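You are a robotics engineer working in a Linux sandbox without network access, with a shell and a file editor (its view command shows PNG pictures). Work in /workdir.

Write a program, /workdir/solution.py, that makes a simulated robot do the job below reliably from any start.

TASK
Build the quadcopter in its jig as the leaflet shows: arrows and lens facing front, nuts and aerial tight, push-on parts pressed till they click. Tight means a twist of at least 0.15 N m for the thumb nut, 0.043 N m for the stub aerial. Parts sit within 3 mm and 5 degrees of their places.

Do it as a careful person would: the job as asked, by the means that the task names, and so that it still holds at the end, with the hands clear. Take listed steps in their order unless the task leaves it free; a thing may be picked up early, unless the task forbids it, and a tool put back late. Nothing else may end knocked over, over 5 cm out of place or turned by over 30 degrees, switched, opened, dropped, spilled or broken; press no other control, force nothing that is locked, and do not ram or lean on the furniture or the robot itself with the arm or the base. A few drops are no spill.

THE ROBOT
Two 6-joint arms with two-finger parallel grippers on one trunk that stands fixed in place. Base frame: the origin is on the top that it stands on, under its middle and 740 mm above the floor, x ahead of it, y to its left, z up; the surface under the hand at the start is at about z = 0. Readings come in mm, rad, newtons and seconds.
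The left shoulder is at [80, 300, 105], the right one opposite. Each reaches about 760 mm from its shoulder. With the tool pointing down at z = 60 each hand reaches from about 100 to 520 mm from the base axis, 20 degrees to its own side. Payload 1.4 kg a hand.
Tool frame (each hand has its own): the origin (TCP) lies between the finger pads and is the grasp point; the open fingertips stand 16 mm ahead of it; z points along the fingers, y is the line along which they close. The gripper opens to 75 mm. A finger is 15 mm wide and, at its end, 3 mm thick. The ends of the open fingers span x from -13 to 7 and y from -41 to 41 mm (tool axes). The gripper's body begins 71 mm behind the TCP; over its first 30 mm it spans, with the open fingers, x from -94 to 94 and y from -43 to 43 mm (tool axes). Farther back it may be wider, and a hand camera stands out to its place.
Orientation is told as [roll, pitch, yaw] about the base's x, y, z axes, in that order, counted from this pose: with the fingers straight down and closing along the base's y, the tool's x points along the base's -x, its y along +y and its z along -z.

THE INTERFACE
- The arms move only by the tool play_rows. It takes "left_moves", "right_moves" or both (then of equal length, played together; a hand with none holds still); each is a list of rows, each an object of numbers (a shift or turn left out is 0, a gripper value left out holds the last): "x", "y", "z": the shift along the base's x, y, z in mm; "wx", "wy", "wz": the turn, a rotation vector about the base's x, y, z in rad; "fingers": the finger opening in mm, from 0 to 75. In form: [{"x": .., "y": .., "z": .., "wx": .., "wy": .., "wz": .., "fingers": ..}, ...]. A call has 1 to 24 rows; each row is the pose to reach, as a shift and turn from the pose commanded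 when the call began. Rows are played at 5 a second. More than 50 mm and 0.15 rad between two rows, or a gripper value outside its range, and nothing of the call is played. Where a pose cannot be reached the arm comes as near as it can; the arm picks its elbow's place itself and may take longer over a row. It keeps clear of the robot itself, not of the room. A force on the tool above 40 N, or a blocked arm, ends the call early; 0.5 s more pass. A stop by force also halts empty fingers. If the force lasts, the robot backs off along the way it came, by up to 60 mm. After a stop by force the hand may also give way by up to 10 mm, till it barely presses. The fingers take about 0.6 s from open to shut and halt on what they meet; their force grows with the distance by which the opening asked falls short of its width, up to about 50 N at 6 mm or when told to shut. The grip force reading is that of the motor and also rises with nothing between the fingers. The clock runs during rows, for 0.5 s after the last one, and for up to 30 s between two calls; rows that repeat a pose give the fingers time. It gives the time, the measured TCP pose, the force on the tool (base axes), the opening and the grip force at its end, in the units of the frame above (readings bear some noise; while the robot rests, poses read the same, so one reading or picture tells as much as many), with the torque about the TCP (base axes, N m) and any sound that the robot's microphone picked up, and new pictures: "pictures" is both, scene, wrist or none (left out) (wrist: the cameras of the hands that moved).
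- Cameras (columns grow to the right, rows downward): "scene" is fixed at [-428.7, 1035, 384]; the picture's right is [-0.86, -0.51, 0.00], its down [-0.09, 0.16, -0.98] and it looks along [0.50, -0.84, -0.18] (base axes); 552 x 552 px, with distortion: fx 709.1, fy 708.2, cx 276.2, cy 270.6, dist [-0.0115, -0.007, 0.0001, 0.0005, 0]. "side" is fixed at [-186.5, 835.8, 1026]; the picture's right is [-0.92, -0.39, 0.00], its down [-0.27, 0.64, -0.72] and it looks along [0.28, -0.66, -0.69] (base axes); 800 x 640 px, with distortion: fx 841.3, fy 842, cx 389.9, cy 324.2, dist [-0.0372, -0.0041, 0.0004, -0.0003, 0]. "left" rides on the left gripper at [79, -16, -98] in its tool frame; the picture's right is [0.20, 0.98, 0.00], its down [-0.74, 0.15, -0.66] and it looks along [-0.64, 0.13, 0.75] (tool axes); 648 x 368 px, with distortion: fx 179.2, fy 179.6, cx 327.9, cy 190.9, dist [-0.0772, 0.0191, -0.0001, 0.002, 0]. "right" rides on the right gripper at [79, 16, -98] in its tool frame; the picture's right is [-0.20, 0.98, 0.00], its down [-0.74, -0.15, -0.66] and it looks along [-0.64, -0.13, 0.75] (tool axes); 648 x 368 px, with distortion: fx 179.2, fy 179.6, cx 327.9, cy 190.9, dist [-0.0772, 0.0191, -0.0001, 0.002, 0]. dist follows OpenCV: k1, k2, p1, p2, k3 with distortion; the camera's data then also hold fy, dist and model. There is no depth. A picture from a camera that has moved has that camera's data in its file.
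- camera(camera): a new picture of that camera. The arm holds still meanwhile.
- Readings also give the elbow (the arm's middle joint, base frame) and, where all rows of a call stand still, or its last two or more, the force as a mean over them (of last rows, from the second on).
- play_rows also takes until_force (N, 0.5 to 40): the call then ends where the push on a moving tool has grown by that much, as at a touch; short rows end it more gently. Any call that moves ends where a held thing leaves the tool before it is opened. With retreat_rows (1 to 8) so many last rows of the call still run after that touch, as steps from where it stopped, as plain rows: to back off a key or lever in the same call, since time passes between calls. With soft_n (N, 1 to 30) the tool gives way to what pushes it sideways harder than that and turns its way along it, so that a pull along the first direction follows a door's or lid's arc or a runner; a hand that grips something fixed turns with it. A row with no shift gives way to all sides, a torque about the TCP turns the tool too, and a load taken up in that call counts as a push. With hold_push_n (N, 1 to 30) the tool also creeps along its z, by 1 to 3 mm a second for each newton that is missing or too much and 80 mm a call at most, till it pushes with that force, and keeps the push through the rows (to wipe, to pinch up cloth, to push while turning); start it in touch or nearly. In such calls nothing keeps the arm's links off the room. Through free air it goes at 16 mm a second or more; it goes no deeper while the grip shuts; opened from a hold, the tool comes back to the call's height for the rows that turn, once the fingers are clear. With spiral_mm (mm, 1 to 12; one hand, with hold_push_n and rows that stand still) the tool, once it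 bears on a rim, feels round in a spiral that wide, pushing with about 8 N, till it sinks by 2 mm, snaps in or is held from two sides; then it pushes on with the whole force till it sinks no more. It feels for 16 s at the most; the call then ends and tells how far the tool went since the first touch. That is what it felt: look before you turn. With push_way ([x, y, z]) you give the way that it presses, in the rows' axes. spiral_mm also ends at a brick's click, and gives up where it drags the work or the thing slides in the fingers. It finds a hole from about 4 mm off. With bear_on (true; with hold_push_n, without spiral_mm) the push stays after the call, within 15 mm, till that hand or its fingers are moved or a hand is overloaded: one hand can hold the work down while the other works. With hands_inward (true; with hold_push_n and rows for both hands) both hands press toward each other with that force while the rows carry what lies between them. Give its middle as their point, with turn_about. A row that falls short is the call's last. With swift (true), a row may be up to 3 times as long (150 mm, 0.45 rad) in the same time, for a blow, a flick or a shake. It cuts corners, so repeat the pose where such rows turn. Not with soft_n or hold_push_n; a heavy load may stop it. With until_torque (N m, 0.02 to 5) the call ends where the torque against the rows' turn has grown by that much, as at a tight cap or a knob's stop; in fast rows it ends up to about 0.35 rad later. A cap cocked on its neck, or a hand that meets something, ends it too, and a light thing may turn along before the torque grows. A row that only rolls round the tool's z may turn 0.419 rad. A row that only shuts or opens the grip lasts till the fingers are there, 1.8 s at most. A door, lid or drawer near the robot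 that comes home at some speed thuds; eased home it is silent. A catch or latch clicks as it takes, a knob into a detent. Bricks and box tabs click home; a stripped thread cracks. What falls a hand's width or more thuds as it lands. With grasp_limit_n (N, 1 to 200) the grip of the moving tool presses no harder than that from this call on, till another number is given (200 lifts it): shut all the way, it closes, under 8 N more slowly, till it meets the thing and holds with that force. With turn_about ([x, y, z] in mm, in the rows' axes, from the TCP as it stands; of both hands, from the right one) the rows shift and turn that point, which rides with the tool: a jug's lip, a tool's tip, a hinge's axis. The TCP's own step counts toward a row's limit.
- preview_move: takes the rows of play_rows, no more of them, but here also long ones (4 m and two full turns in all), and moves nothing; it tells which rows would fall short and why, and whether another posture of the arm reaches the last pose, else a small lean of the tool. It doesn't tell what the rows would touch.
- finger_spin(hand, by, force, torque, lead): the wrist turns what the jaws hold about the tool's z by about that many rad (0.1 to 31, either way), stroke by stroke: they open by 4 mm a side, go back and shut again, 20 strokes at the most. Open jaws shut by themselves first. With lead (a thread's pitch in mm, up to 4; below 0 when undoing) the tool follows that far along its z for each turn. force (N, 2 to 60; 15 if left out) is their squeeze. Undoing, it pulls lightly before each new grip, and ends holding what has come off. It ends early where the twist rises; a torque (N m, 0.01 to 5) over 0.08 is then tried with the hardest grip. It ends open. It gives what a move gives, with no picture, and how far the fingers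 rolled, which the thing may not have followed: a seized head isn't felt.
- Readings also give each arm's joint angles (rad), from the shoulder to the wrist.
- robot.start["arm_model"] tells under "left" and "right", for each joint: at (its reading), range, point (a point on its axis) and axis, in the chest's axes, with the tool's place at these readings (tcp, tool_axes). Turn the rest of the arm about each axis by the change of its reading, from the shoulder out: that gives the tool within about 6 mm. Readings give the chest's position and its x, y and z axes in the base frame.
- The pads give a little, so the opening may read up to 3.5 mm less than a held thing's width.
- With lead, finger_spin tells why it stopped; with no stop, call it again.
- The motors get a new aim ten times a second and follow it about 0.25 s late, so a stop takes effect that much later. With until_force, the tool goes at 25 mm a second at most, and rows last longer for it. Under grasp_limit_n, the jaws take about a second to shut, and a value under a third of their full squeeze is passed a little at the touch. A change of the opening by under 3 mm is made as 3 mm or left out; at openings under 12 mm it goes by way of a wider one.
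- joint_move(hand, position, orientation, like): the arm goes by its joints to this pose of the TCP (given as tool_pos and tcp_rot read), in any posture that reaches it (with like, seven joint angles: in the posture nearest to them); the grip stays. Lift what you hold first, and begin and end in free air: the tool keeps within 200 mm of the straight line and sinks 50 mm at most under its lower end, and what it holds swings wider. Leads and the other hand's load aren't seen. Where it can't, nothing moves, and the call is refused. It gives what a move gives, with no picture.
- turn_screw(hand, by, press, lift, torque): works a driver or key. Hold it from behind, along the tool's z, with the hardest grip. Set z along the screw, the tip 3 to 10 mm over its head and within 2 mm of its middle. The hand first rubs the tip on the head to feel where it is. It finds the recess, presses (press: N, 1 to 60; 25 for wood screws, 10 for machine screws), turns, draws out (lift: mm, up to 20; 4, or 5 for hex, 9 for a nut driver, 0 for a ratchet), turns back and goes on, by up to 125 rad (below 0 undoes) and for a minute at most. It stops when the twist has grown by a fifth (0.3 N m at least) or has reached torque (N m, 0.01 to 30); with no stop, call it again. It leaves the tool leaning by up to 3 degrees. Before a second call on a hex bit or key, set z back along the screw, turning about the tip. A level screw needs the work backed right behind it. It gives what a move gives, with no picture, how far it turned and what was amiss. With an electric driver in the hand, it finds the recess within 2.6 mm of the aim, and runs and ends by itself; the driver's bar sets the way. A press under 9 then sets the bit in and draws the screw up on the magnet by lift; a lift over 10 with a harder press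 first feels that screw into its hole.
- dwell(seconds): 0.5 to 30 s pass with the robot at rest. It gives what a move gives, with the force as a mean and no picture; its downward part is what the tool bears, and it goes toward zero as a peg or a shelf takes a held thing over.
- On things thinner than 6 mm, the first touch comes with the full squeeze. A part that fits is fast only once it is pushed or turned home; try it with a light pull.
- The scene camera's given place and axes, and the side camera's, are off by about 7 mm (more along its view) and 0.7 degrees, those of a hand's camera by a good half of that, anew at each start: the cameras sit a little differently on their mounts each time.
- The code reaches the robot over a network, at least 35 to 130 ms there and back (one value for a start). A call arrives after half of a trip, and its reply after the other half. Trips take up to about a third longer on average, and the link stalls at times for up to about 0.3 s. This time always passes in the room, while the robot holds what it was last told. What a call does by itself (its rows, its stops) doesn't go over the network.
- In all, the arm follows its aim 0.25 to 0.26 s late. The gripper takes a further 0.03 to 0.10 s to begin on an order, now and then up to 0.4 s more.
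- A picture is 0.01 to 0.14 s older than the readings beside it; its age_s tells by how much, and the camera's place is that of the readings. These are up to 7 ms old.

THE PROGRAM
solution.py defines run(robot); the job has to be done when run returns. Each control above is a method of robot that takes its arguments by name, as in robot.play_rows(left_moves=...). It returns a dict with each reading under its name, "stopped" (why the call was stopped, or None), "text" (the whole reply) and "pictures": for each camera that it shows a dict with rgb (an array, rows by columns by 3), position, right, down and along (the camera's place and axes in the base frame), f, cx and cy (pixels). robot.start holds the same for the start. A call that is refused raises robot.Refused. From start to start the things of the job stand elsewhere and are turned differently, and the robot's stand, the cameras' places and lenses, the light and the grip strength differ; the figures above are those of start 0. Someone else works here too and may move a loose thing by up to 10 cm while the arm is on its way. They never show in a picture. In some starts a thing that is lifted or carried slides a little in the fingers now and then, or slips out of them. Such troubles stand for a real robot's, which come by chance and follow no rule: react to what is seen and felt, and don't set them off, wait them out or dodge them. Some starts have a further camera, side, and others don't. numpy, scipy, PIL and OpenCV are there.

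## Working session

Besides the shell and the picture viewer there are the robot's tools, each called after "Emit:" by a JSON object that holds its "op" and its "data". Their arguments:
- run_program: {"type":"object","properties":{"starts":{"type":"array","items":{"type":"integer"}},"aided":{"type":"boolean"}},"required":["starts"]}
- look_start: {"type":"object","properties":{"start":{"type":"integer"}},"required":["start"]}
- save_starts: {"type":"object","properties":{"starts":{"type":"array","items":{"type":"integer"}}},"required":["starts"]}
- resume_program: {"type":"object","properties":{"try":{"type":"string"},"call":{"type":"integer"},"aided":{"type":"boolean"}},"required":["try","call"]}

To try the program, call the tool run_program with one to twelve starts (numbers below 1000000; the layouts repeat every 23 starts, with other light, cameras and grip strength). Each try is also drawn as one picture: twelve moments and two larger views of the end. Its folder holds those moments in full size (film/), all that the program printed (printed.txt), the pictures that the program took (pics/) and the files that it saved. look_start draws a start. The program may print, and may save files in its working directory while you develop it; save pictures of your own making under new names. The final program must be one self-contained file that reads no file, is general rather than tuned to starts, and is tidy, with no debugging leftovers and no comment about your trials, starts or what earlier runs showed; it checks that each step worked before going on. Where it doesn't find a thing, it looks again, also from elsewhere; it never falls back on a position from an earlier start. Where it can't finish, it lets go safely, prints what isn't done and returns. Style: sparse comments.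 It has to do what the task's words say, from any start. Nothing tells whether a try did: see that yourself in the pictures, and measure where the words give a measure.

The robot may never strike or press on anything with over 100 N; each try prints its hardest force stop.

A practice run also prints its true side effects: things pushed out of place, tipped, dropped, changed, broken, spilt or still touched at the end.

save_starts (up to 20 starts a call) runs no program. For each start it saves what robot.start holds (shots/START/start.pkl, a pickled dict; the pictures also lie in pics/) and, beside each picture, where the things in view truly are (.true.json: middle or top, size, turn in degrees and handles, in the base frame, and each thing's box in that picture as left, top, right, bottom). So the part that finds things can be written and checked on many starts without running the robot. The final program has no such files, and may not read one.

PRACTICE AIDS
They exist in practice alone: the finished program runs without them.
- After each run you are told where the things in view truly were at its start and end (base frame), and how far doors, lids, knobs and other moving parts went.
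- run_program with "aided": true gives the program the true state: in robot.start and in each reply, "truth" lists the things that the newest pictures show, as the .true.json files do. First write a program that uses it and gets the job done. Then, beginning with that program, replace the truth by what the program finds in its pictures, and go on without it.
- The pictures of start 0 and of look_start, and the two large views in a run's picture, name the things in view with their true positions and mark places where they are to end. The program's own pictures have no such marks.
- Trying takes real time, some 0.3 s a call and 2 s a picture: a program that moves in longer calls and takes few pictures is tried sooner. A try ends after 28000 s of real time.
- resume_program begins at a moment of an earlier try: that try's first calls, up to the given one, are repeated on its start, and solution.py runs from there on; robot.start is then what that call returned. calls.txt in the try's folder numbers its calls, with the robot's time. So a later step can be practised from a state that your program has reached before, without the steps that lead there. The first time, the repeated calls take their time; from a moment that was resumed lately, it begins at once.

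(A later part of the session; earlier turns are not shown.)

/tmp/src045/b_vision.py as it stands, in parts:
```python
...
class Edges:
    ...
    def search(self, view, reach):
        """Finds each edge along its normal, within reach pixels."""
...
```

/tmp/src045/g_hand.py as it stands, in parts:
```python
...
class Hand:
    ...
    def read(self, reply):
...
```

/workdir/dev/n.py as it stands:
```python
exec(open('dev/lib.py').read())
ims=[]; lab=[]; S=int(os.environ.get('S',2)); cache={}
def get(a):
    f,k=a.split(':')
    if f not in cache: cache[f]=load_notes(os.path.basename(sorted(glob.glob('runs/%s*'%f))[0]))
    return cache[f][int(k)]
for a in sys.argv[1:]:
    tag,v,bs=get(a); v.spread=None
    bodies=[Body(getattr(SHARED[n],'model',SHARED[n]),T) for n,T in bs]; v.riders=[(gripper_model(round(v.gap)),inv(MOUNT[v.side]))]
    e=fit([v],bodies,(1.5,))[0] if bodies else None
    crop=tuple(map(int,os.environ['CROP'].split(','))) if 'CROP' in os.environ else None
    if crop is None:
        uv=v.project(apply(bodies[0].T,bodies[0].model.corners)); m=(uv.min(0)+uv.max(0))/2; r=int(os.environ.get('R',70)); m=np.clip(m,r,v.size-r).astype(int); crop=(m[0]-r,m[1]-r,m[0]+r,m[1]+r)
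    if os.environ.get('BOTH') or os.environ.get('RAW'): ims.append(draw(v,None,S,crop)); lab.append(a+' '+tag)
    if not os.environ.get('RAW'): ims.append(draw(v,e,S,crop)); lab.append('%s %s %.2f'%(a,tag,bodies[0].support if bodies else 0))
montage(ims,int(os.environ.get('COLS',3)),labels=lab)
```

```bash
cd /workdir; cat src/i_plan.py; cat src/e_room.py
```

```text
# ---------------------------------------------------------------- planning grasps

# The fingers close along axis on point, reach depth past it and stay floor above the table. A hold with a
# penalty only serves for carrying. What is held is either round about the part's z, and may then be taken from
# any side, or has faces: their normal and how far they are apart.
Hold = collections.namedtuple('Hold', 'point axis width depth floor penalty any_side faces', defaults=[0, False, None])
Leg = collections.namedtuple('Leg', 'cost hand hold grasp source target rest last')
ALONG_X, ALONG_Y, ALONG_Z = (1, 0, 0), (0, 1, 0), (0, 0, 1)


def by_faces(point, axis, width, depth, floor, penalty=0):
    return Hold(point, axis, width, depth, floor, penalty, faces=(axis, width))


HOLDS = {ARM: [by_faces((x, 0, 4.2), ALONG_Y, 16.2, 4, 0.3, 0.3 * (x != -70)) for x in (-70, -83, -50, -28)]
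         + [Hold((0, 0, 15), ALONG_Y, 23.4, 8, 5.5, 0.1, True)],
         BOARD: [by_faces((0, 0, 10.5), axis, 27, 7, 4) for axis in (ALONG_X, ALONG_Y)],
         NUT: [Hold((0, 0, 14.3), ALONG_Y, 25, 7, 5, 0, True)],
         CONTROLLER: [by_faces((0, 0, 6.5), axis, 32, 6, 1.2) for axis in (ALONG_X, ALONG_Y)],
         DOME: [Hold((0, 0, 20), ALONG_Y, 55, 10, 8, 0, True)],
         BATTERY: [by_faces((0, 0, 18), ALONG_X, 29, 7, 10), by_faces((0, 0, 18), ALONG_Y, 56, 7, 10)]
         + [by_faces((0, y, 18), ALONG_X, 29, 7, 4, 0.3) for y in (-18, 18)],
         NOSE: [by_faces((0, 0, 15), ALONG_Y, 21.9, 7, 7.5), by_faces((-3.5, 0, 16), ALONG_X, 27, 7, 4, 0.3)],
         PUCK: [Hold((0, 0, 28.5), ALONG_Y, 25.8, 7, 10, 0, True), Hold((0, 0, 7), ALONG_Y, 17.3, 6, 3, 0.3),
                by_faces((0, 0, 17), ALONG_Z, 35, 6, 3, 0.5)],
         AERIAL: [Hold((0, 0, 36), ALONG_Y, 12.7, 11, 10, 0, True), Hold((0, 0, 18), ALONG_Y, 13.5, 6, 3, 0.3)],
         TEAL_PROP: [Hold((0, 0, 10), ALONG_Y, 12, 6, 4), Hold((0, 0, 10), ALONG_Y, 12, 6, 1, 0.2),
                     Hold((0, 0, 11.5), ALONG_Y, 12, 4, 7.2, 0.3, True)]}
HOLDS[ORANGE_PROP] = HOLDS[TEAL_PROP]
SCREWED = (NUT, AERIAL)
HOVER, FINGER_END, REGRASP_COST = 22, 15.8, 4
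LAST_RESORTS = sorted(itertools.product((0, 3, 7, 14), (0, 0.15, -0.15, 0.3, -0.3, 0.5, -0.5)), key=lambda way: way[0] + 35 * abs(way[1]))


def opening(hold, taking):
    return min(hold.width + (14 if taking and not hold.penalty else 9), 75)


@functools.cache
def holds(kind, rest, rough):
    """The proper holds, or the rough ones, which may also be askew."""
    if not rough:
        return [hold for hold in HOLDS[kind] if not hold.penalty]
    R, found = kind.rests[rest][:3, :3], []
    for hold in HOLDS[kind]:
        any_way = hold.any_side and abs(R[2, 2]) > 0.9
        turns = (0,) if any_way and not kind.fold else range(0, 180, 15) if any_way else (0, -14, 14, -28, 28, -42, 42)
        for turn, cant in itertools.product(np.array(turns) * DEG, (0, -0.25, 0.25)):
            axis, askew = rz(turn) @ R @ hold.axis, 0 if any_way else abs(turn)
            found.append(hold._replace(axis=tuple(unit(axis + cant * UP) @ R), floor=min(hold.floor, 7.2),
                                       width=hold.width / np.cos(askew) + 14 * np.tan(askew) + 12 * abs(cant),
                                       penalty=0.1 + hold.penalty + 4 * askew + 8 * abs(cant)))
    return found


@functools.lru_cache(1)
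def alone(kind, rest):
    return Heights(0, [apply(kind.rests[rest], s.points) for s in kind.model.solids])


@functools.cache
def grasps(kind, rest, hold):
    """Tool poses in the part's frame by which it can be taken from the table."""
    T, found = kind.rests[rest], []
    point, axis = apply(T, hold.point), T[:3, :3] @ hold.axis
    tilts = np.arange(-54, 55, 6) if hold.penalty else np.arange(-36, 37, 9) if rest == 0 else np.r_[-48:-31:2, -14, 0, 14, 32:49:2]
    for y, tilt in itertools.product((axis, -axis) if abs(axis[2]) < 0.3 else (), tilts * DEG):
        z = unit(y * y[2] - UP)
        R = np.c_[np.cross(y, z), y, z] @ ry(tilt)
        spare = point[2] - (hold.floor if rest == 0 else 0.7) - 6.2 * abs(np.sin(tilt)) - abs(y[2]) * opening(hold, True) / 2
        depth = min(hold.depth, spare / -R[2, 2])
        tool = pose(point + (depth - FINGER_END) * R[:, 2], R)
        body = np.vstack([finger_points(FINGER_ROOT, hold.width + 2), finger_points(FINGER_TIP, hold.width + 5), *HAND.values()])
        if depth > 1 and alone(kind, rest).above(apply(tool, body), 0).min() > -0.5:
            found.append(inv(T) @ tool)
    return np.array(found).reshape(-1, 4, 4)


def twins(kind, T):
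    """The poses in which a part looks as it does at T."""
    n = kind.fold or (24 if abs(T[2, 2]) > 0.9 else 1)
    return np.array([T @ pose(R=rz(2 * PI * k / n)) for k in range(n)])


class Planner:
    """Finds the cheapest way to bring a part to its goal, if need be by putting it down and taking it anew.

    places are the poses in which a leg can end, first those at the goal, and to_go what is left to pay from each.
    """

    def __init__(self, cell, part, goal, to_come=()):
        self.cell, self.part, self.kind = cell, part, part.kind
        self.heights = cell.heights_without(part, to_come)
        self.places = twins(self.kind, goal)
        self.ends = len(self.places)
        self.rests, self.to_go = np.zeros(self.ends, int), np.zeros(self.ends)

    def costs(self, hand, poses, grasp, gap, lean, hover=HOVER):
        """For each grasp (rows) and pose of the part: how awkward it is to hold it there."""
        tools = poses @ grasp[:, None]
        q, above = hand.readings(tools), hand.readings(pose(hover * UP) @ tools)
        ease = np.minimum(hand.slack(q), hand.slack(above))
        cost, good = np.full(ease.shape, np.inf), ease > 0.035
        if good.any():
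            frames = hand.frames(q[good])
            free, snug, roomy = (self.heights.room(hand.side, frames, gap, extra) > -0.2 for extra in (-5, 0, 4))
            own = np.minimum(off_itself(hand.side, q[good], gap), off_itself(hand.side, above[good], gap))
            free &= (apart(frames, self.cell.other(hand).frames(PARKED)) > 8) & (own > -6)
            failures = sum(abs(q[good] - bad).max(1) < 0.2 for bad in hand.failed)
            cost[good] = np.where(free, 0.06 / ease[good] + 1.5 * ~roomy + 15 * ~snug + 6 * failures
                                  + 4 * (own < 9) + 10 * (own < 5) + lean * (1 + tools[good][:, 2, 2]), np.inf)
        return cost

    def onward(self, hand, hold, grasp, rest):
        """The cost of bringing the part, so held, to each of the places."""
        ends, gap = self.places[:self.ends], opening(hold, False)
        fitting = np.full((len(grasp), self.ends), np.inf)
        if rest == 0 and not hold.penalty:
            fitting = self.costs(hand, ends, grasp, gap + 5 * (self.kind in SCREWED), 30, ENTRY[self.kind] + 8)
            if self.kind in SCREWED:
                ahead, behind = (np.cumprod([np.roll(fitting < 15, way * k, 1) for k in range(16)], 0).sum(0) for way in (1, -1))
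                fitting = np.where((np.minimum(ahead, behind) > 1) & (ahead + behind > 5), fitting + 40 / (ahead + behind + 1), np.inf)
        return np.c_[fitting, self.costs(hand, self.places[self.ends:], grasp, gap, 8) + REGRASP_COST]

    def stations(self):
        """Ways to put the part down in free places, spread over where the arms work best."""
        kind, spots = self.kind, grid((110, -420), (440, 421), 12).reshape(-1, 2)
        free = cv2.distanceTransform(np.uint8((self.heights.map < 20) & self.cell.top), cv2.DIST_L2, 3)
        rests = {0, self.part.rest} | {k for k, T in enumerate(kind.rests) if self.part.T[2, 2] < -0.5 and abs(T[2, 2]) < 0.6}
        found = []
        for rest in rests:
            for turn in np.arange(12 // len(twins(kind, kind.rests[rest])) or 1) * PI / 6:
                outline = cv2.convexHull(np.float32(apply(resting(kind, rest, (0, 0), turn), kind.skin)[:, :2]))[:, 0]
                outline = np.vstack([outline, (outline + np.roll(outline, 1, 0)) / 2, outline / 2])
                room = Heights.lookup(free, spots[:, None] + outline).min(1)
                for wish in (170, 0), (200, 80), (200, -80), (320, 210), (320, -210), (270, 0), (230, 180), (230, -180):
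                    merit = np.where(room > 9, np.minimum(room, 45) - 0.3 * norm(spots - wish), -np.inf)
                    if np.isfinite(merit.max()):
                        found.append((rest, twins(kind, resting(kind, rest, spots[merit.argmax()], turn))))
                        room = np.where(norm(spots - spots[merit.argmax()]) < 35, 0, room)
        return found

    def add_stations(self):
        found = self.stations()
        owner = np.repeat(range(len(found)), [len(poses) for _, poses in found])
        spots, rests, moves = np.concatenate([poses for _, poses in found]), np.array([r for r, _ in found])[owner], []
        self.places, self.rests = np.r_[self.places, spots], np.r_[self.rests, rests]
        for hand, rest in itertools.product(self.cell.hands, set(rests)):
            for hold in holds(self.kind, rest, False):
                grasp = grasps(self.kind, rest, hold)
                if len(grasp):
                    take = self.costs(hand, spots[rests == rest], grasp, opening(hold, True), 8)
                    moves.append((owner[rests == rest], take, self.onward(hand, hold, grasp, rest)))
        left = np.full(len(found), np.inf)
        for _ in range(4):
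            self.to_go = np.r_[np.zeros(self.ends), left[owner]]
            for owners, take, onward in moves:
                np.minimum.at(left, owners, (take + (onward + self.to_go).min(1)[:, None]).min(0))

    def best_leg(self, rough=False):
        sources, rest, options, legs = twins(self.kind, self.part.T), self.part.rest, [], []
        for hand, hold in itertools.product(self.cell.hands, holds(self.kind, rest, rough)):
            grasp = grasps(self.kind, rest, hold)
            take = self.costs(hand, sources, grasp, opening(hold, True), 8) + hold.penalty
            able = np.isfinite(take).any(1)
            if able.any():
                options.append((take.min(), hand, hold, grasp[able], take[able]))
        for least, hand, hold, grasp, take in sorted(options, key=lambda option: option[0]):
            if not rough or len(legs) < 6:
                total = take.min(1)[:, None] + self.onward(hand, hold, grasp, rest) + self.to_go
                g, k = np.unravel_index(total.argmin(), total.shape)
                if np.isfinite(total[g, k]):
                    legs.append(Leg(total[g, k], hand, hold, grasp[g], sources[take[g].argmin()], self.places[k],
                                    self.rests[k], k < self.ends))
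        return min(legs, key=lambda leg: leg.cost, default=None)

    def first_leg(self):
        leg = self.best_leg()
        if leg is None or leg.cost > REGRASP_COST + 1.5:
            self.add_stations()
            leg = self.best_leg()
        if leg is None or leg.cost > 20:
            leg = min(filter(None, [leg, self.best_leg(rough=True)]), key=lambda leg: leg.cost, default=None)
        return leg

    def way_down(self, leg, grasp):
        """Where best to put the part down, given how it truly lies in the fingers; if need be it leans or drops a little."""
        self.add_stations()
        for drop, lean in LAST_RESORTS:
            places = self.places[self.ends:] @ pose(R=rot(lean * grasp[:3, 1]))
            places[:, 2, 3] += drop - placed(places, self.kind.model.corners)[..., 2].min(1)
            total = self.costs(leg.hand, places, grasp[None], opening(leg.hold, False), 8)[0] + np.minimum(self.to_go[self.ends:], 50)
            k = total.argmin()
            if np.isfinite(total[k]):
                return leg._replace(grasp=grasp, target=places[k], rest=self.rests[self.ends + k], last=False)
        raise Fault(f'there is no place to put the {self.kind.name} down')


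# ---------------------------------------------------------------- room to move

FINGER_TIP = skin(finger_solids(0)[3:4], 3)
FINGER_ROOT = skin(finger_solids(0)[4:6], 11)
HAND = {side: skin([box((-94, 12), (-45, 45), (-160, -64), BLACK),
                    box((-21, 21), (-21, 21), (-24, 2), BLACK).moved(MOUNT[side]),
                    box((12, 70), (-15, 15), (-135, -100), BLACK)], 13) for side in SIDES}
LINKS = [(2, skin([box((-45, 260), (-38, 38), (-40, 95), BLACK)], 40)),
         (3, skin([box((-40, 100), (-36, 36), (-108, 35), BLACK)], 25))]
BULK = [(1, (0, 0, 60), 50), (1, (0, 0, 160), 45), (2, (0, 0, 10), 60), (2, (90, 0, 60), 42), (2, (170, 0, 60), 42),
        (3, (0, 0, 0), 50), (3, (55, 0, -70), 50), (5, (0, 0, -20), 50), (5, (0, 0, -100), 85),
        (5, (-120, 0, -60), 38), (5, (-44, 0, -150), 48)]

# The robot will not move a hand (balls: middle and radius) into its own parts (rounded boxes: middle, half size and
# radius). These are those of the trunk, the first link and the upper arm.
HAND_BALLS = [(-14, 0, -101, 30), (-53, 0, -100, 33), (-49, 0, -165, 31)]
FINGER_BALLS = [(-3, 0, 0, 13), (-65, 4, -62, 27), (-3, 15, -58, 16)]
OWN_PARTS = [[(59, 299, 18, 4, 75, 25, 36), (49, 300, 0, 2, 0, 70, 46), (-8, 0, 21, 0, 0, 41, 53), (-20, 0, 0, 0, 0, 400, 17)],
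             [(14, 0, 93, 9, 1, 3, 40)], [(1, 0, 17, 2, 0, 14, 43), (0, 0, 134, 1, 8, 130, 33)]]


def finger_points(points, gap):
    one = points + [0, gap / 2, 0]
    return np.vstack([one, one * [1, -1, 1]])


def placed(T, points):
    """Points in many frames at once: (..., n, 3)."""
    return points @ np.swapaxes(T[..., :3, :3], -1, -2) + T[..., None, :3, 3]


def bulk(frames):
    """Middles of the balls that stand for an arm."""
    return np.stack([placed(frames[..., k, :, :], np.array([at], float))[..., 0, :] for k, at, _ in BULK], -2)


def apart(frames, other):
    """The distance between two arms."""
    radii = np.array([r for *_, r in BULK])
    return (norm(bulk(frames)[..., None, :] - bulk(other)) - radii - radii[:, None]).min((-1, -2))


def off_itself(side, q, gap):
    """The distance between a hand and the robot's own parts, by the joints' readings."""
    balls = np.array(HAND_BALLS + [(85, MOUNT[side][1, 3], -110, 17)]
                     + [(x, s * (gap / 2 + y), z, r) for x, y, z, r in FINGER_BALLS for s in (1, -1)])
    frames = links(side, q)
    points = placed(frames[..., -1, :, :] @ FLANGE, balls[:, :3])
    local = [points] + [placed(np.linalg.inv(frames[..., k, :, :]), points) for k in (0, 1)]
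    local[0][..., 1] = abs(points[..., 1])
    return np.min([(norm(np.maximum(abs(at - part[:3]) - part[3:6], 0)) - part[6] - balls[:, 3]).min(-1)
                   for at, parts in zip(local, OWN_PARTS) for part in parts], 0)


class Heights:
    """A map of how high things stand, in tenths of a millimetre and a cell to the millimetre."""

    ORIGIN, SHAPE = np.array([-200, -640]), (1400, 1050)

    def __init__(self, ground=0, solids=()):
        self.map = np.zeros(self.SHAPE, np.int16)
        self.map[:] = ground
        for points in solids:
            cells = points[:, :2] - self.ORIGIN
            lo = np.maximum(cells.min(0).astype(int) - 1, 0)
            patch = self.map[lo[1]:int(cells[:, 1].max()) + 3, lo[0]:int(cells[:, 0].max()) + 3]
            if patch.size:
                outline = cv2.convexHull(np.round((cells - lo) * 8).astype(np.int32))
                mask = cv2.fillConvexPoly(np.zeros(patch.shape, np.uint8), outline, 1, shift=3)
                np.maximum(patch, mask * np.int16(10 * points[:, 2].max()), out=patch)
        self.wider = {0: self.map}

    @classmethod
    def cells(cls):
        return np.float32(np.ogrid[:cls.SHAPE[1]] + cls.ORIGIN[0]), np.float32(np.ogrid[:cls.SHAPE[0]] + cls.ORIGIN[1])[:, None]

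    @classmethod
    def lookup(cls, values, points):
        i = np.clip((points[..., 1] - cls.ORIGIN[1] + 0.5).astype(int), 0, cls.SHAPE[0] - 1)
        j = np.clip((points[..., 0] - cls.ORIGIN[0] + 0.5).astype(int), 0, cls.SHAPE[1] - 1)
        return values[i, j]

    def above(self, points, margin):
        """The points' heights over whatever stands within margin of them."""
        if margin not in self.wider:
            grown = self.map
            for k in range(margin):
                grown = cv2.dilate(grown, cv2.getStructuringElement(cv2.MORPH_RECT if k % 2 else cv2.MORPH_CROSS, (3, 3)))
            self.wider[margin] = grown
        return points[..., 2] - self.lookup(self.wider[margin], points) / 10

    def room(self, side, frames, gap, extra=0, load=None):
        """By how much an arm with these link frames clears everything; extra widens the margins."""
        if frames.ndim > 3 and len(frames) > 150:
            return np.concatenate([self.room(side, frames[k:k + 150], gap, extra, load) for k in range(0, len(frames), 150)])
        tool = frames[..., -1, :, :] @ FLANGE
        body = np.vstack([finger_points(FINGER_ROOT, gap), HAND[side]])
        tips = finger_points(FINGER_TIP, gap) if load is None else np.vstack([finger_points(FINGER_TIP, gap), load])
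        room = np.minimum(self.above(placed(tool, tips[::3] if extra > 4 else tips), max(2 + extra, 1)).min(-1),
                          self.above(placed(tool, body), 6 + extra).min(-1) - 3)
        for k, points in LINKS:
            room = np.minimum(room, self.above(placed(frames[..., k, :, :], points), 6 + extra).min(-1) - 10)
        return room
```

```bash
cd /workdir; awk '/^== dome/{c=1} /^## step 11 /{c=0} c' runs/045_start93/log.txt | cut -c1-190
```

```text
== dome cover [ 603. -248.] right last cost 6.1 pen 0.0 tilt 27/27 t 1362.7
hover #90 sup 0.84 ext 242 match 0.67 shown 1.00 [ 0.3  2.6 -0.  -0.   0.  -1.6] gap 69.1 F [-0.5 -0.7 -0.1]
closed #91 sup 0.72 ext 235 match 0.66 shown 1.00 [ 0.3  0.1  0.  -0.  -0.  -0. ] gap 54.0 F [-0.5  0.3  0.8] [ 1.2  0.4  2.6  0.2 -0.3  0. ]
goal [367.6  70.   37.8]
jig #92 sup 0.33 ext 649 [ 0.4 -0.9  0.5 -0.1 -0.2 -0. ] [-0.1 -2.1 -0.   0.  -0.  -0.3]
held #93 sup 0.47 ext 236 match 0.37 shown 1.00 [-0.  -0.2 -0.2  0.1 -0.   0. ] [0.65 0.56] slid 0.0
jig #94 sup 0.30 ext 664 [-0.2 -0.3 -0.1 -0.  -0.1  0.1] [-0.1 -2.4 -0.   0.  -0.  -0.3]
held #95 sup 0.48 ext 236 match 0.34 shown 1.00 [ 0.  -0.2 -0.1  0.1 -0.   0. ] [0.65 0.56] slid 0.0
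lined up [ 0.1 -0.4 22.3 -0.1  0.3  0.1] [0. 0. 0.]
lowered [-0.1  0.  18.9  0.1  0.2  0. ] gap 54.0 F [1.6 1.6 4.9]  TRUE [[385.0, 67.0, 78.0], -90.0, 1]
 stirred [ 2.1  2.4 19.2  0.5 -0.2  0.3] gap 54.0 F [-1.6  1.  -0.8] TRUE [[387.0, 70.0, 78.0], -89.0, 1]
lowered [ 0.4  0.  13.1  0.2  0.2 -0.1] gap 54.0 F [1.6 0.7 0.3]  TRUE [[385.0, 68.0, 72.0], -89.0, 0]
lowered [ 0.3  0.6  0.1  0.2  0.1 -0.1] gap 54.0 F [0.7 1.7 4.5]  TRUE [[385.0, 68.0, 59.0], -90.0, 1]
 push 8 sunk 0.7 [-2.2  0.1 -2.4  0.1  0.5  0.3] gap 54.0 F [0.6 1.1 9. ]  TRUE [[385.0, 68.0, 59.0], -90.0, 1]
 push 13 sunk 1.6 [-3.5 -1.1 -4.3 -0.3  1.   0.2] gap 54.0 F [ 0.7  1.4 11.3]  TRUE [[385.0, 68.0, 59.0], -90.0, 0]
 push 17 sunk 2.2 [-3.8 -1.8 -5.7 -0.2  0.9  0. ] gap 54.0 F [ 1.1  2.7 17.1]  TRUE [[385.0, 68.0, 59.0], -90.0, 1]
 push 20 sunk 4.4 [-5.4 -2.9 -8.5 -0.5  1.2  0.3] gap 54.0 F [ 1.1  2.2 19. ]  TRUE [[385.0, 68.0, 59.0], -90.0, 1]
 push 23 sunk 5.4 [ -6.   -2.6 -10.2  -0.4   1.4   0.3] gap 54.0 F [ 2.1  2.7 20.7]  TRUE [[385.0, 68.0, 58.0], -89.0, 1]
fitted #96 sup 0.40 ext 187 match 0.15 shown 0.98 [-0.3 -1.2 -0.8  0.2 -0.1  0.4]
jig #97 sup 0.35 ext 533 [ 0.  -0.8 -0.2 -0.  -0.1 -0.1] [ 0.5 -0.9  0.   0.   0.  -1.5]
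 push 9 sunk 1.3 [-1.3 -0.4 -2.9 -0.3  0.5  0.2] gap 0.0 F [-0.2  0.1  8.3]  TRUE [[385.0, 68.0, 58.0], -90.0, 0]
 push 16 sunk 2.5 [-2.5 -1.1 -5.2 -0.4  0.8  0.1] gap 0.0 F [-0.4  0.5 14.6]  TRUE [[385.0, 68.0, 58.0], -90.0, 0]
 push 21 sunk 4.7 [-3.4 -2.3 -8.3 -0.8  1.1  0.2] gap 0.0 F [ 0.9  2.  20.6]  TRUE [[385.0, 68.0, 58.0], -90.0, 0]
 push 25 sunk 5.1 [-3.8 -2.3 -9.4 -0.7  1.1  0.2] gap 0.0 F [ 0.2  3.2 23.7]  TRUE [[385.0, 68.0, 58.0], -90.0, 0]
 push 29 sunk 10.1 [ -4.6  -2.3 -15.   -1.    1.3   0.3] gap 0.0 F [ 0.1  1.2 27.5]  TRUE [[385.0, 68.0, 58.0], -90.0, 0]
jig #98 sup 0.34 ext 529 [-0.3 -0.7 -0.3 -0.1 -0.1 -0. ] [ 0.4 -0.8  0.   0.   0.  -1.4]
 push 9 sunk 1.2 [-1.1 -0.3 -2.7 -0.2  0.4  0.4] gap 0.0 F [1.6 2.3 8.4]  TRUE [[385.0, 68.0, 58.0], -90.0, 0]
 push 16 sunk 2.7 [-2.8 -1.3 -5.5 -0.5  0.9  0.4] gap 0.0 F [-0.8  0.2 14.1]  TRUE [[385.0, 68.0, 58.0], -90.0, 0]
 push 21 sunk 4.6 [-3.6 -2.1 -8.2 -0.8  1.3  0.4] gap 0.0 F [ 0.8  2.2 22. ]  TRUE [[385.0, 68.0, 58.0], -90.0, 0]
 push 25 sunk 5.3 [-4.  -2.6 -9.7 -0.5  1.1  0.3] gap 0.0 F [ 1.1  1.2 24.8]  TRUE [[385.0, 68.0, 58.0], -90.0, 0]
 push 29 sunk 10.2 [ -4.2  -2.7 -15.2  -1.1   1.8   0.3] gap 0.0 F [ 1.3  2.3 27.7]  TRUE [[385.0, 68.0, 58.0], -90.0, 0]
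jig #99 sup 0.32 ext 546 [ 0.3 -0.7 -0.1 -0.2 -0.1 -0.1] [ 0.4 -0.8  0.   0.   0.  -1.2]
 push 9 sunk 1.8 [-1.5 -0.9 -3.4 -0.3  0.5  0.2] gap 0.0 F [-1.1 -0.8  7.4]  TRUE [[385.0, 68.0, 58.0], -89.0, 0]
 push 16 sunk 2.6 [-2.9 -1.2 -5.4 -0.4  0.9  0.2] gap 0.0 F [ 1.8  3.8 14.8]  TRUE [[385.0, 68.0, 58.0], -89.0, 0]
 push 21 sunk 3.4 [-3.6 -1.3 -7.1 -0.5  1.2  0.3] gap 0.0 F [-0.5  1.5 18.5]  TRUE [[385.0, 68.0, 58.0], -89.0, 0]
 push 25 sunk 5.4 [-4.2 -2.7 -9.8 -0.9  1.4  0.3] gap 0.0 F [ 1.7  2.5 23.2]  TRUE [[384.0, 68.0, 58.0], -89.0, 0]
 push 29 sunk 10.2 [ -5.1  -2.4 -15.2  -1.2   1.6   0.4] gap 0.0 F [ 1.7  1.1 25.9]  TRUE [[384.0, 68.0, 58.0], -89.0, 0]
```

```bash
cd /workdir; awk '/^## step 18 /{c=1} c' runs/045_start107/log.txt | grep -v '^held' | cut -c1-150 | awk 'NR<14 || /^(==|Try|left|down|!!|hover|closed|gone)/'; grep -B6 -A2 'met something' runs/045_start1{07,11,14}/log.txt | cut -c1-170
```

```text
## step 18 call 1052 t 2036 cpu 140 rss 264
== teal propeller [169.  20.] left last cost 0.3 pen 0.0 tilt 0/0 t 2035.7
hover #173 sup 0.79 ext 209 match 0.70 shown 1.00 [ 1.   0.5 -0.  -0.   0.  -0. ] gap 25.8 F [ 0.3 -0.7  1.3]
closed #174 sup 0.74 ext 170 match 0.50 shown 0.93 [ 0.1  0.5  0.  -0.   0.   0.1] gap 12.0 F [-0.5 -0.3 -0.5] [ 0.1  0.1  0.5  0.  -0.1 -0.1]
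goal [294.8 100.6  50.8]
jig #175 sup 0.12 ext 109 [ 0.9 -1.1 -0.8 -0.  -0.  -0.1] [-0.1  0.3 -0.  -0.  -0.   0.1]
jig #177 sup 0.09 ext 92 [ 1.3 -0.8 -0.9  0.  -0.   0. ] [-0.   0.2 -0.  -0.   0.   0. ]
lined up [ 0.19  0.54 10.51  0.    0.    0.  ] [0. 0. 0.]
lowered [ 0.1 -0.1  5.2  0.   0.   0.1] gap 12.0 F [ 1.8 -1.3  6.7]  TRUE [[305.0, 99.0, 66.0], -41.0, 0]
 stirred [ 1.7  0.2  5.3 -0.   0.1  0.1] gap 12.0 F [-1.4  0.2 -0.5] TRUE [[307.0, 99.0, 67.0], -41.0, 0]
lowered [ 2.1  0.7  4.6 -0.  -0.3  0.1] gap 12.0 F [-0.3  0.4  6.1]  TRUE [[307.0, 99.0, 67.0], -41.0, 1]
 stirred [-1.8 -3.2  4.3  0.5 -0.1 -0. ] gap 12.0 F [ 0.6 -0.6  0. ] TRUE [[304.0, 96.0, 65.0], -41.0, 0]
lowered [-1.4 -2.3  2.4  0.1 -0.2 -0.1] gap 12.0 F [ 0.8 -1.9  6.5]  TRUE [[303.0, 97.0, 64.0], -41.0, 1]
Trying again: the teal propeller does not go into its place.
down [-0.1  0.7 -0.9  0.1  0.1 -0. ] gap 12.0 F [ 0.3 -0.5  4.8]
left #192 sup 0.79 ext 213 match 0.65 shown 1.00 [ 0.1  1.2 -0.  -0.  -0.  -0.1]
== teal propeller [170.   1.] right last cost 1.3 pen 0.0 tilt 9/9 t 2222.4
hover #193 sup 0.88 ext 197 match 0.66 shown 1.00 [ 0.9  0.8  0.  -0.  -0.   0.4] gap 26.4 F [ 0.1 -0.2  0. ]
closed #194 sup 0.78 ext 148 match 0.57 shown 0.90 [ 0.6 -0.7  0.   0.  -0.  -0.2] gap 12.0 F [-0.9 -0.1  0.4] [ 0.1  0.6  2.7  0.2 -0.2  0.1]
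Trying again: the teal propeller does not go into its place.
down [-0.8 -0.6 -0.6 -0.1  0.   0.2] gap 12.0 F [-1.9 -0.1  4.4]
left #212 sup 0.73 ext 160 match 0.46 shown 0.92 [-1.  -1.2  0.   0.   0.   0. ]
== teal propeller [181. -85.] left last cost 2.1 pen 0.0 tilt 18/18 t 2409.0
hover #213 sup 0.89 ext 186 match 0.75 shown 1.00 [ 1.1  0.2 -0.   0.   0.  -0.2] gap 25.8 F [-0.4 -1.1 -0.5]
closed #214 sup 0.71 ext 147 match 0.52 shown 0.94 [ 0.6 -0.4  0.  -0.  -0.  -0. ] gap 12.0 F [ 0.3 -1.  -0.6] [-0.2  0.5 -0.5  0.2 -0.  -0.3]
!!!! GIVEUP no teal propeller is within reach
runs/045_start107/log.txt- straightened [ 0.4 -0.1 -0.1  0.   0.   0.1] gap 22.2 F [ 1.4  1.6 -0.1] [ 0.2  0.3  0.  -0.   0.   0.3]
runs/045_start107/log.txt-jig #65 sup 0.38 ext 162 [ 0.4  1.  -0.5  0.1 -0.1  0. ] [ 1.1 -0.6  0.   0.   0.   0.4]
runs/045_start107/log.txt- straightened [-1.1 -0.2 -0.8 -0.1  0.   0.2] gap 22.2 F [ 0.6  0.7 -0.4] [ 0.2  0.2  0.  -0.   0.   0.6]
runs/045_start107/log.txt- straightened [-0.1 -1.   0.7 -0.2  0.2 -0.2] gap 22.2 F [-1.2 -1.6 -2.5] [ 0.2  0.2  0.  -0.   0.   0.6]
runs/045_start107/log.txt-jig #66 sup 0.16 ext 166 [ 1.3 -0.5 -0.5  0.  -0.1  0.1] [ 0.1  0.6 -0.  -0.   0.  -0. ]
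runs/045_start107/log.txt-blocked [-0.4  0.8 10.6  0.2  0.  -0.1] gap 32.1 F [ 0.  -1.3  6.9] 
runs/045_start107/log.txt:Trying again: the left hand has met something.
runs/045_start107/log.txt-jig #67 sup 0.60 ext 1316 [-0.1 -0.6  0.4 -0.   0.  -0.1] [ 0.  -0.1  0.  -0.   0.  -0.1]
runs/045_start107/log.txt- stroke turned 0.76 gap 22.2 F [-0.9 -0.1 -0.3] [0.09, -0.08, -0.02] stopped in row 10 (left hand): the torque grew by the amount asked; th TRUE
--
runs/045_start111/log.txt- straightened [ 0.8  0.4 -0.   0.2 -0.1  0. ] gap 22.2 F [-0.1  1.5  1.7] [ 0.1 -0.   0.   0.   0.   0.2]
runs/045_start111/log.txt-jig #50 sup 0.39 ext 249 [ 1.1  0.9 -0.2  0.  -0.2  0. ] [ 0.7 -0.2  0.   0.   0.   0.2]
runs/045_start111/log.txt- straightened [ 0.6  0.2 -0.   0.   0.1 -0. ] gap 22.2 F [ 0.4  1.4 -0.3] [0.26 0.04 0.   0.   0.   0.01]
runs/045_start111/log.txt- straightened [-1.   0.4  0.5 -0.   0.   0. ] gap 22.2 F [1.4 1.5 0.4] [0.26 0.04 0.   0.   0.   0.01]
runs/045_start111/log.txt-jig #51 sup 0.18 ext 276 [ 0.7 -0.2 -0.4  0.  -0.1  0. ] [ 0.4  0.3  0.  -0.   0.  -0.1]
runs/045_start111/log.txt-blocked [-0.3 -0.8 11.2 -0.3 -0.3 -0.1] gap 32.1 F [ 0.1 -1.2  9.4] 
runs/045_start111/log.txt:Trying again: the left hand has met something.
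runs/045_start111/log.txt-jig #52 sup 0.59 ext 1702 [ 0.5  1.1  0.4 -0.  -0.   0.1] [-0.1 -0.3  0.   0.  -0.  -0.6]
runs/045_start111/log.txt- stroke turned 0.96 gap 22.8 F [ 0.6 -2.   0.8] [-0.03, 0.0, 0.01] stopped in row 12 (left hand): the torque grew by the amount asked; th TRUE [
--
runs/045_start114/log.txt-measured motor arm sup 0.71 ext 1048 [ 2.4  1.5  0.  -0.   0.  -1.4]
runs/045_start114/log.txt-measured power board sup 0.59 ext 2091 [-0.1 -0.4 -0.   0.  -0.  -0.2]
runs/045_start114/log.txt-askew [1.5 0.7 0.9 2.8] [ 1.5  0.7  0.9 -2.8] [-0.  -0.   0.  -0.  -0.  -0.7]
runs/045_start114/log.txt-jig #53 sup 0.58 ext 1277 [ 0.  -0.7  0.6  0.2 -0.2  0.1] [ 0.  -0.3 -0.   0.   0.  -0.7]
runs/045_start114/log.txt-jig #54 sup 0.64 ext 255 [ 0.3 -0.8 -1.6 -0.1  0.1 -0.1] [ 0.7  2.   0.  -0.  -0.   0.8]
runs/045_start114/log.txt-blocked [-0.2  0.   9.6  0.1 -0.1  0.1] gap 31.9 F [-0.7  0.  -0.2] 
runs/045_start114/log.txt:Trying again: the right hand has met something.
runs/045_start114/log.txt-jig #55 sup 0.41 ext 261 [-0.8  0.9 -0.5 -0.   0.2 -0.1] [ 0.6  0.7 -0.  -0.   0.   0. ]
runs/045_start114/log.txt- straightened [-0.3  0.1  0.7 -0.1 -0.2 -0. ] gap 22.3 F [-1.1  0.5  0.8] [0.18 0.03 0.   0.   0.   0.02]
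```

```bash
cd /workdir; cat > /tmp/t3.py <<'E'
import glob,re
for kind in ('dome','flight'):
  for f in sorted(glob.glob('runs/04[45]*/log.txt')):
    for b in open(f).read().split('\n== ')[1:]:
        ls=b.split('\n')
        if not ls[0].startswith(kind) or ' last ' not in ls[0]: continue
        J=[l for l in ls if l.startswith('jig')][:2]; low=[l for l in ls if l.startswith('lowered')]
        if not low: continue
        T=re.search(r'TRUE \[\[(.*?)\]',low[-1]); 
        print(kind,f[5:-8],J[-1][4:].split('[')[0],'host',J[-1].split('[')[2][:15],'n',len(low),low[-1][8:24],T and T.group(1),'snap' if 'snap' in b else '')
E
python /tmp/t3.py
```

```text
dome 044_start101 #94 sup 0.41 ext 538  host -0.1 -0.2  0.   n 2 [-0.  -0.6  1.1  385.0, 70.0, 59.0 snap
dome 044_start81 #89 sup 0.41 ext 606  host -0.4  0.2  0.   n 2 [ 1.4  0.6  1.   384.0, 20.0, 59.0 snap
dome 044_start82 #103 sup 0.46 ext 504  host -0.1  0.2  0.   n 2 [ 0.3  0.2  0.7  384.0, -80.0, 59.0 snap
dome 044_start83 #99 sup 0.35 ext 636  host  0.1 -0.4  0.   n 2 [-0.5  0.5  1.9  384.0, 19.0, 62.0 snap
dome 044_start84 #94 sup 0.41 ext 581  host -0.1  0.3 -0.   n 2 [-0.2 -0.6  0.2  385.0, 20.0, 59.0 snap
dome 044_start85 #97 sup 0.34 ext 706  host -0.  -1.2  0.   n 2 [ 1.   1.4  0.6  384.0, 69.0, 60.0 snap
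dome 044_start86 #111 sup 0.45 ext 501  host  0.  -0.1  0.   n 2 [-0.2 -0.6 -0.5  384.0, -81.0, 59.0 snap
dome 044_start87 #94 sup 0.43 ext 513  host -0.1  0.3  0.   n 2 [ 0.5  0.7  0.3  385.0, -79.0, 59.0 snap
dome 044_start88 #101 sup 0.58 ext 482  host  0.3  0.4 -0.   n 2 [ 0.   0.1  1.3  334.0, 21.0, 59.0 snap
dome 044_start89 #103 sup 0.39 ext 539  host  0.   0.3  0.   n 2 [ 0.3  0.3  0.2  385.0, -80.0, 59.0 snap
dome 044_start90 #88 sup 0.36 ext 600  host -0.3  0.4 -0.   n 2 [-0.6  0.1  0.   382.0, 20.0, 60.0 snap
dome 044_start91 #117 sup 0.42 ext 527  host -0.3  0.   0.   n 2 [ 0.8  0.2  0.7  384.0, -80.0, 59.0 snap
dome 045_start100 #91 sup 0.41 ext 618  host -0.   0.4 -0.   n 2 [-0.  -2.2 -0.1  384.0, -32.0, 59.0 snap
dome 045_start103 #97 sup 0.37 ext 505  host  0.2  0.3  0.   n 2 [ 0.1 -0.2  0.3  384.0, -80.0, 59.0 snap
dome 045_start105 #109 sup 0.43 ext 502  host -0.3  0.1  0.   n 2 [ 0.1  0.4  0.4  384.0, -80.0, 59.0 snap
dome 045_start107 #100 sup 0.43 ext 588  host -0.   0.3 -0.   n 2 [ 1.   0.3  0.4  384.0, 20.0, 59.0 snap
dome 045_start108 #100 sup 0.49 ext 487  host -0.2 -0.   0.   n 2 [ 0.6 -0.5 -0.1  384.0, 70.0, 59.0 snap
dome 045_start109 #102 sup 0.56 ext 458  host -0.  -0.2  0.   n 2 [-0.2  0.4  0.8  384.0, -80.0, 59.0 snap
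dome 045_start111 #90 sup 0.54 ext 475  host  0.3  0.1 -0.   n 2 [ 0.4 -0.1  0.2  334.0, 20.0, 59.0 snap
dome 045_start112 #97 sup 0.43 ext 519  host -0.2  0.   0.   n 2 [-0.1  0.7 -0.3  384.0, -80.0, 59.0 snap
dome 045_start114 #103 sup 0.42 ext 531  host -0.3  0.1  0.   n 2 [ 0.2 -0.   0.5  384.0, -81.0, 60.0 snap
dome 045_start93 #94 sup 0.30 ext 664  host -0.1 -2.4 -0.   n 3 [ 0.3  0.6  0.1  385.0, 68.0, 59.0 
dome 045_start96 #88 sup 0.36 ext 617  host -0.1 -0.3  0.   n 4 [ 1.  -1.2 -1.7  385.0, 18.0, 59.0 snap
flight 044_start101 #82 sup 0.29 ext 684  host  0.  -0.1  0.   n 1 [0.67 0.09 0.86  386.0, 70.0, 55.0 snap
flight 044_start81 #78 sup 0.43 ext 685  host -0.   0.3 -0.   n 1 [ 1.2 -0.4  0.9  385.0, 21.0, 55.0 snap
flight 044_start82 #96 sup 0.42 ext 674  host -0.1  0.   0.   n 2 [ 0.4  0.9  1.3  385.0, -80.0, 55.0 snap
flight 044_start83 #92 sup 0.35 ext 762  host  0.1 -0.2  0.   n 1 [-0.2  0.3  2.4  385.0, 21.0, 55.0 snap
flight 044_start84 #86 sup 0.39 ext 708  host  0.  -0.7  0.   n 2 [ 2.  -0.3  1.1  385.0, 19.0, 55.0 snap
flight 044_start85 #90 sup 0.29 ext 787  host -0.1  0.4  0.   n 1 [-0.5  0.4  2.1  384.0, 70.0, 55.0 snap
flight 044_start86 #104 sup 0.42 ext 677  host  0.  -0.2  0.   n 1 [ 0.4  0.1  2.   384.0, -80.0, 56.0 snap
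flight 044_start87 #87 sup 0.42 ext 741  host -0.1 -0.1  0.   n 1 [0.25 0.49 0.66  384.0, -80.0, 55.0 snap
flight 044_start88 #94 sup 0.51 ext 734  host  0.2  0.3 -0.   n 2 [ 0.5 -0.   1.7  334.0, 21.0, 55.0 snap
flight 044_start89 #96 sup 0.43 ext 723  host  0.1  0.   0.   n 1 [ 0.4  0.1  1.9  384.0, -79.0, 55.0 snap
flight 044_start90 #73 sup 0.43 ext 725  host -0.1 -0.1  0.   n 13 [ 1.4 -0.7  1.6  384.0, 19.0, 55.0 snap
flight 044_start91 #104 sup 0.53 ext 714  host -0.  -0.2  0.   n 4 [-0.   0.2 -1.1  384.0, -81.0, 55.0 snap
flight 045_start100 #82 sup 0.38 ext 751  host  0.   0.3  0.   n 4 [ 0.3  0.5  0.6  385.0, -31.0, 55.0 snap
flight 045_start103 #90 sup 0.37 ext 711  host  0.3  0.1  0.   n 2 [ 0.9  0.3  1.5  385.0, -79.0, 55.0 snap
flight 045_start105 #102 sup 0.54 ext 709  host -0.2 -0.2 -0.   n 1 [ 0.9  0.4  1.   384.0, -80.0, 55.0 snap
flight 045_start107 #93 sup 0.39 ext 690  host -0.  -0.4  0.   n 1 [ 0.1  0.8  1.1  385.0, 20.0, 55.0 snap
flight 045_start108 #85 sup 0.42 ext 786  host -0.  -1.3  0.   n 4 [0.22 1.01 0.91  384.0, 70.0, 55.0 snap
flight 045_start109 #89 sup 0.39 ext 756  host -0.  -0.1  0.   n 1 [-0.4 -0.7  1.2  384.0, -81.0, 55.0 snap
flight 045_start111 #83 sup 0.53 ext 724  host  0.1  0.1 -0.   n 1 [-0.  -0.2  1.1  334.0, 20.0, 55.0 snap
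flight 045_start112 #90 sup 0.38 ext 732  host -0.2  0.2  0.   n 1 [ 0.1  0.3  1.8  385.0, -79.0, 55.0 snap
flight 045_start114 #94 sup 0.56 ext 726  host -0.2 -0.1 -0.   n 3 [ 1.7  0.1  0.7  384.0, -80.0, 55.0 snap
flight 045_start93 #87 sup 0.45 ext 716  host -0.1 -0.3  0.   n 1 [ 0.2 -0.3  0.9  385.0, 71.0, 55.0 snap
flight 045_start96 #79 sup 0.46 ext 734  host -0.2  0.1  0.   n 6 [-1.  -1.8  1.   385.0, 20.0, 55.0 snap
```

```bash
cd /workdir; S=3 R=110 BOTH=1 COLS=2 python dev/n.py 045_start93:94
```

```text
(no output)
```

```bash
cd /workdir && wc -l src/*.py && ls dev && cat /tmp/ed.py && cat dev/mk.sh && cat /tmp/mk2.sh && cat /tmp/s.sh
```

```text
    87 src/a_geom.py
   365 src/b_vision.py
   148 src/c_models.py
   167 src/d_kin.py
   105 src/e_room.py
   169 src/f_find.py
   175 src/g_hand.py
   411 src/h_cell.py
   198 src/i_plan.py
    20 src/j_goals.py
   134 src/k_handle.py
   315 src/l_fit.py
   168 src/m_job.py
    14 src/z_run.py
  2476 total
ba.py
ba2.py
ba3.py
ba4.py
base.py
cal0.pkl
common.py
common_034.py
dump.py
e1.py
e10.py
e11.py
e12.py
e13.py
e14.py
e15.py
e16.py
e17.py
e18.py
e19.py
e2.py
e20.py
e3.py
e4.py
e5.py
e6.py
e7.py
e8.py
e9.py
fing.py
full.py
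jigT.pkl
jigT2.pkl
jigdef.py
k1.py
kin0.py
layout0.pkl
layout1.pkl
layout2.pkl
layout3.pkl
layout4.pkl
layout5.pkl
layout6.pkl
layout7.pkl
lf.py
lib.py
m.py
meas.py
mk.sh
mock.py
n.py
partdef.py
pl.py
plot.py
refit.py
t.py
t2.py
tools.py
def sub(f,a,b,n=1):
    s=open('/workdir/src/'+f).read(); assert s.count(a)>=1,(f,a); assert n!=1 or s.count(a)==1,(f,a,s.count(a)); open('/workdir/src/'+f,'w').write(s.replace(a,b))
def cut(f,a,b,new):
    s=open('/workdir/src/'+f).read(); assert s.count(a)==1,(f,a,s.count(a)); i=s.index(a); j=len(s) if b is None else s.index(b,i+1); open('/workdir/src/'+f,'w').write(s[:i]+new+s[j:])
#!/bin/bash
cd /workdir; cat src/[a-y]_*.py dev/common.py "$@" > solution.py; python -m py_compile solution.py
#!/bin/bash
cd /workdir; export MOCK=1
(timeout 570 python -u dev/mock.py $1 $2 $3 > /tmp/m1.txt 2>&1 & timeout 570 python -u dev/mock.py $4 $5 $6 > /tmp/m2.txt 2>&1; wait)
for f in /tmp/m1.txt /tmp/m2.txt; do echo "--- $f"; grep -v '^\(jig\|held\|hover\|closed\|lined\|lowered\| stroke\|goal\|fitted\|down\|left\|measured\| push\|##\|Trying\|==\|rss\)' $f | cut -c1-150 | uniq -c | head -${N:-30}; done
#!/bin/bash
for f in /workdir/runs/$1_*/log.txt; do echo "--- $(basename $(dirname $f)) $(grep -c '^== ' $f) legs"; grep '^\(Trying\|While\|!!!!\|ALL\|END\|missing\|clearing\|CLICK\|sol\.\|[A-Za-z]*Error\|Stopping\|Not done\|The quad\)' $f | cut -c1-130 | uniq -c | head -${N:-14}; done
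```

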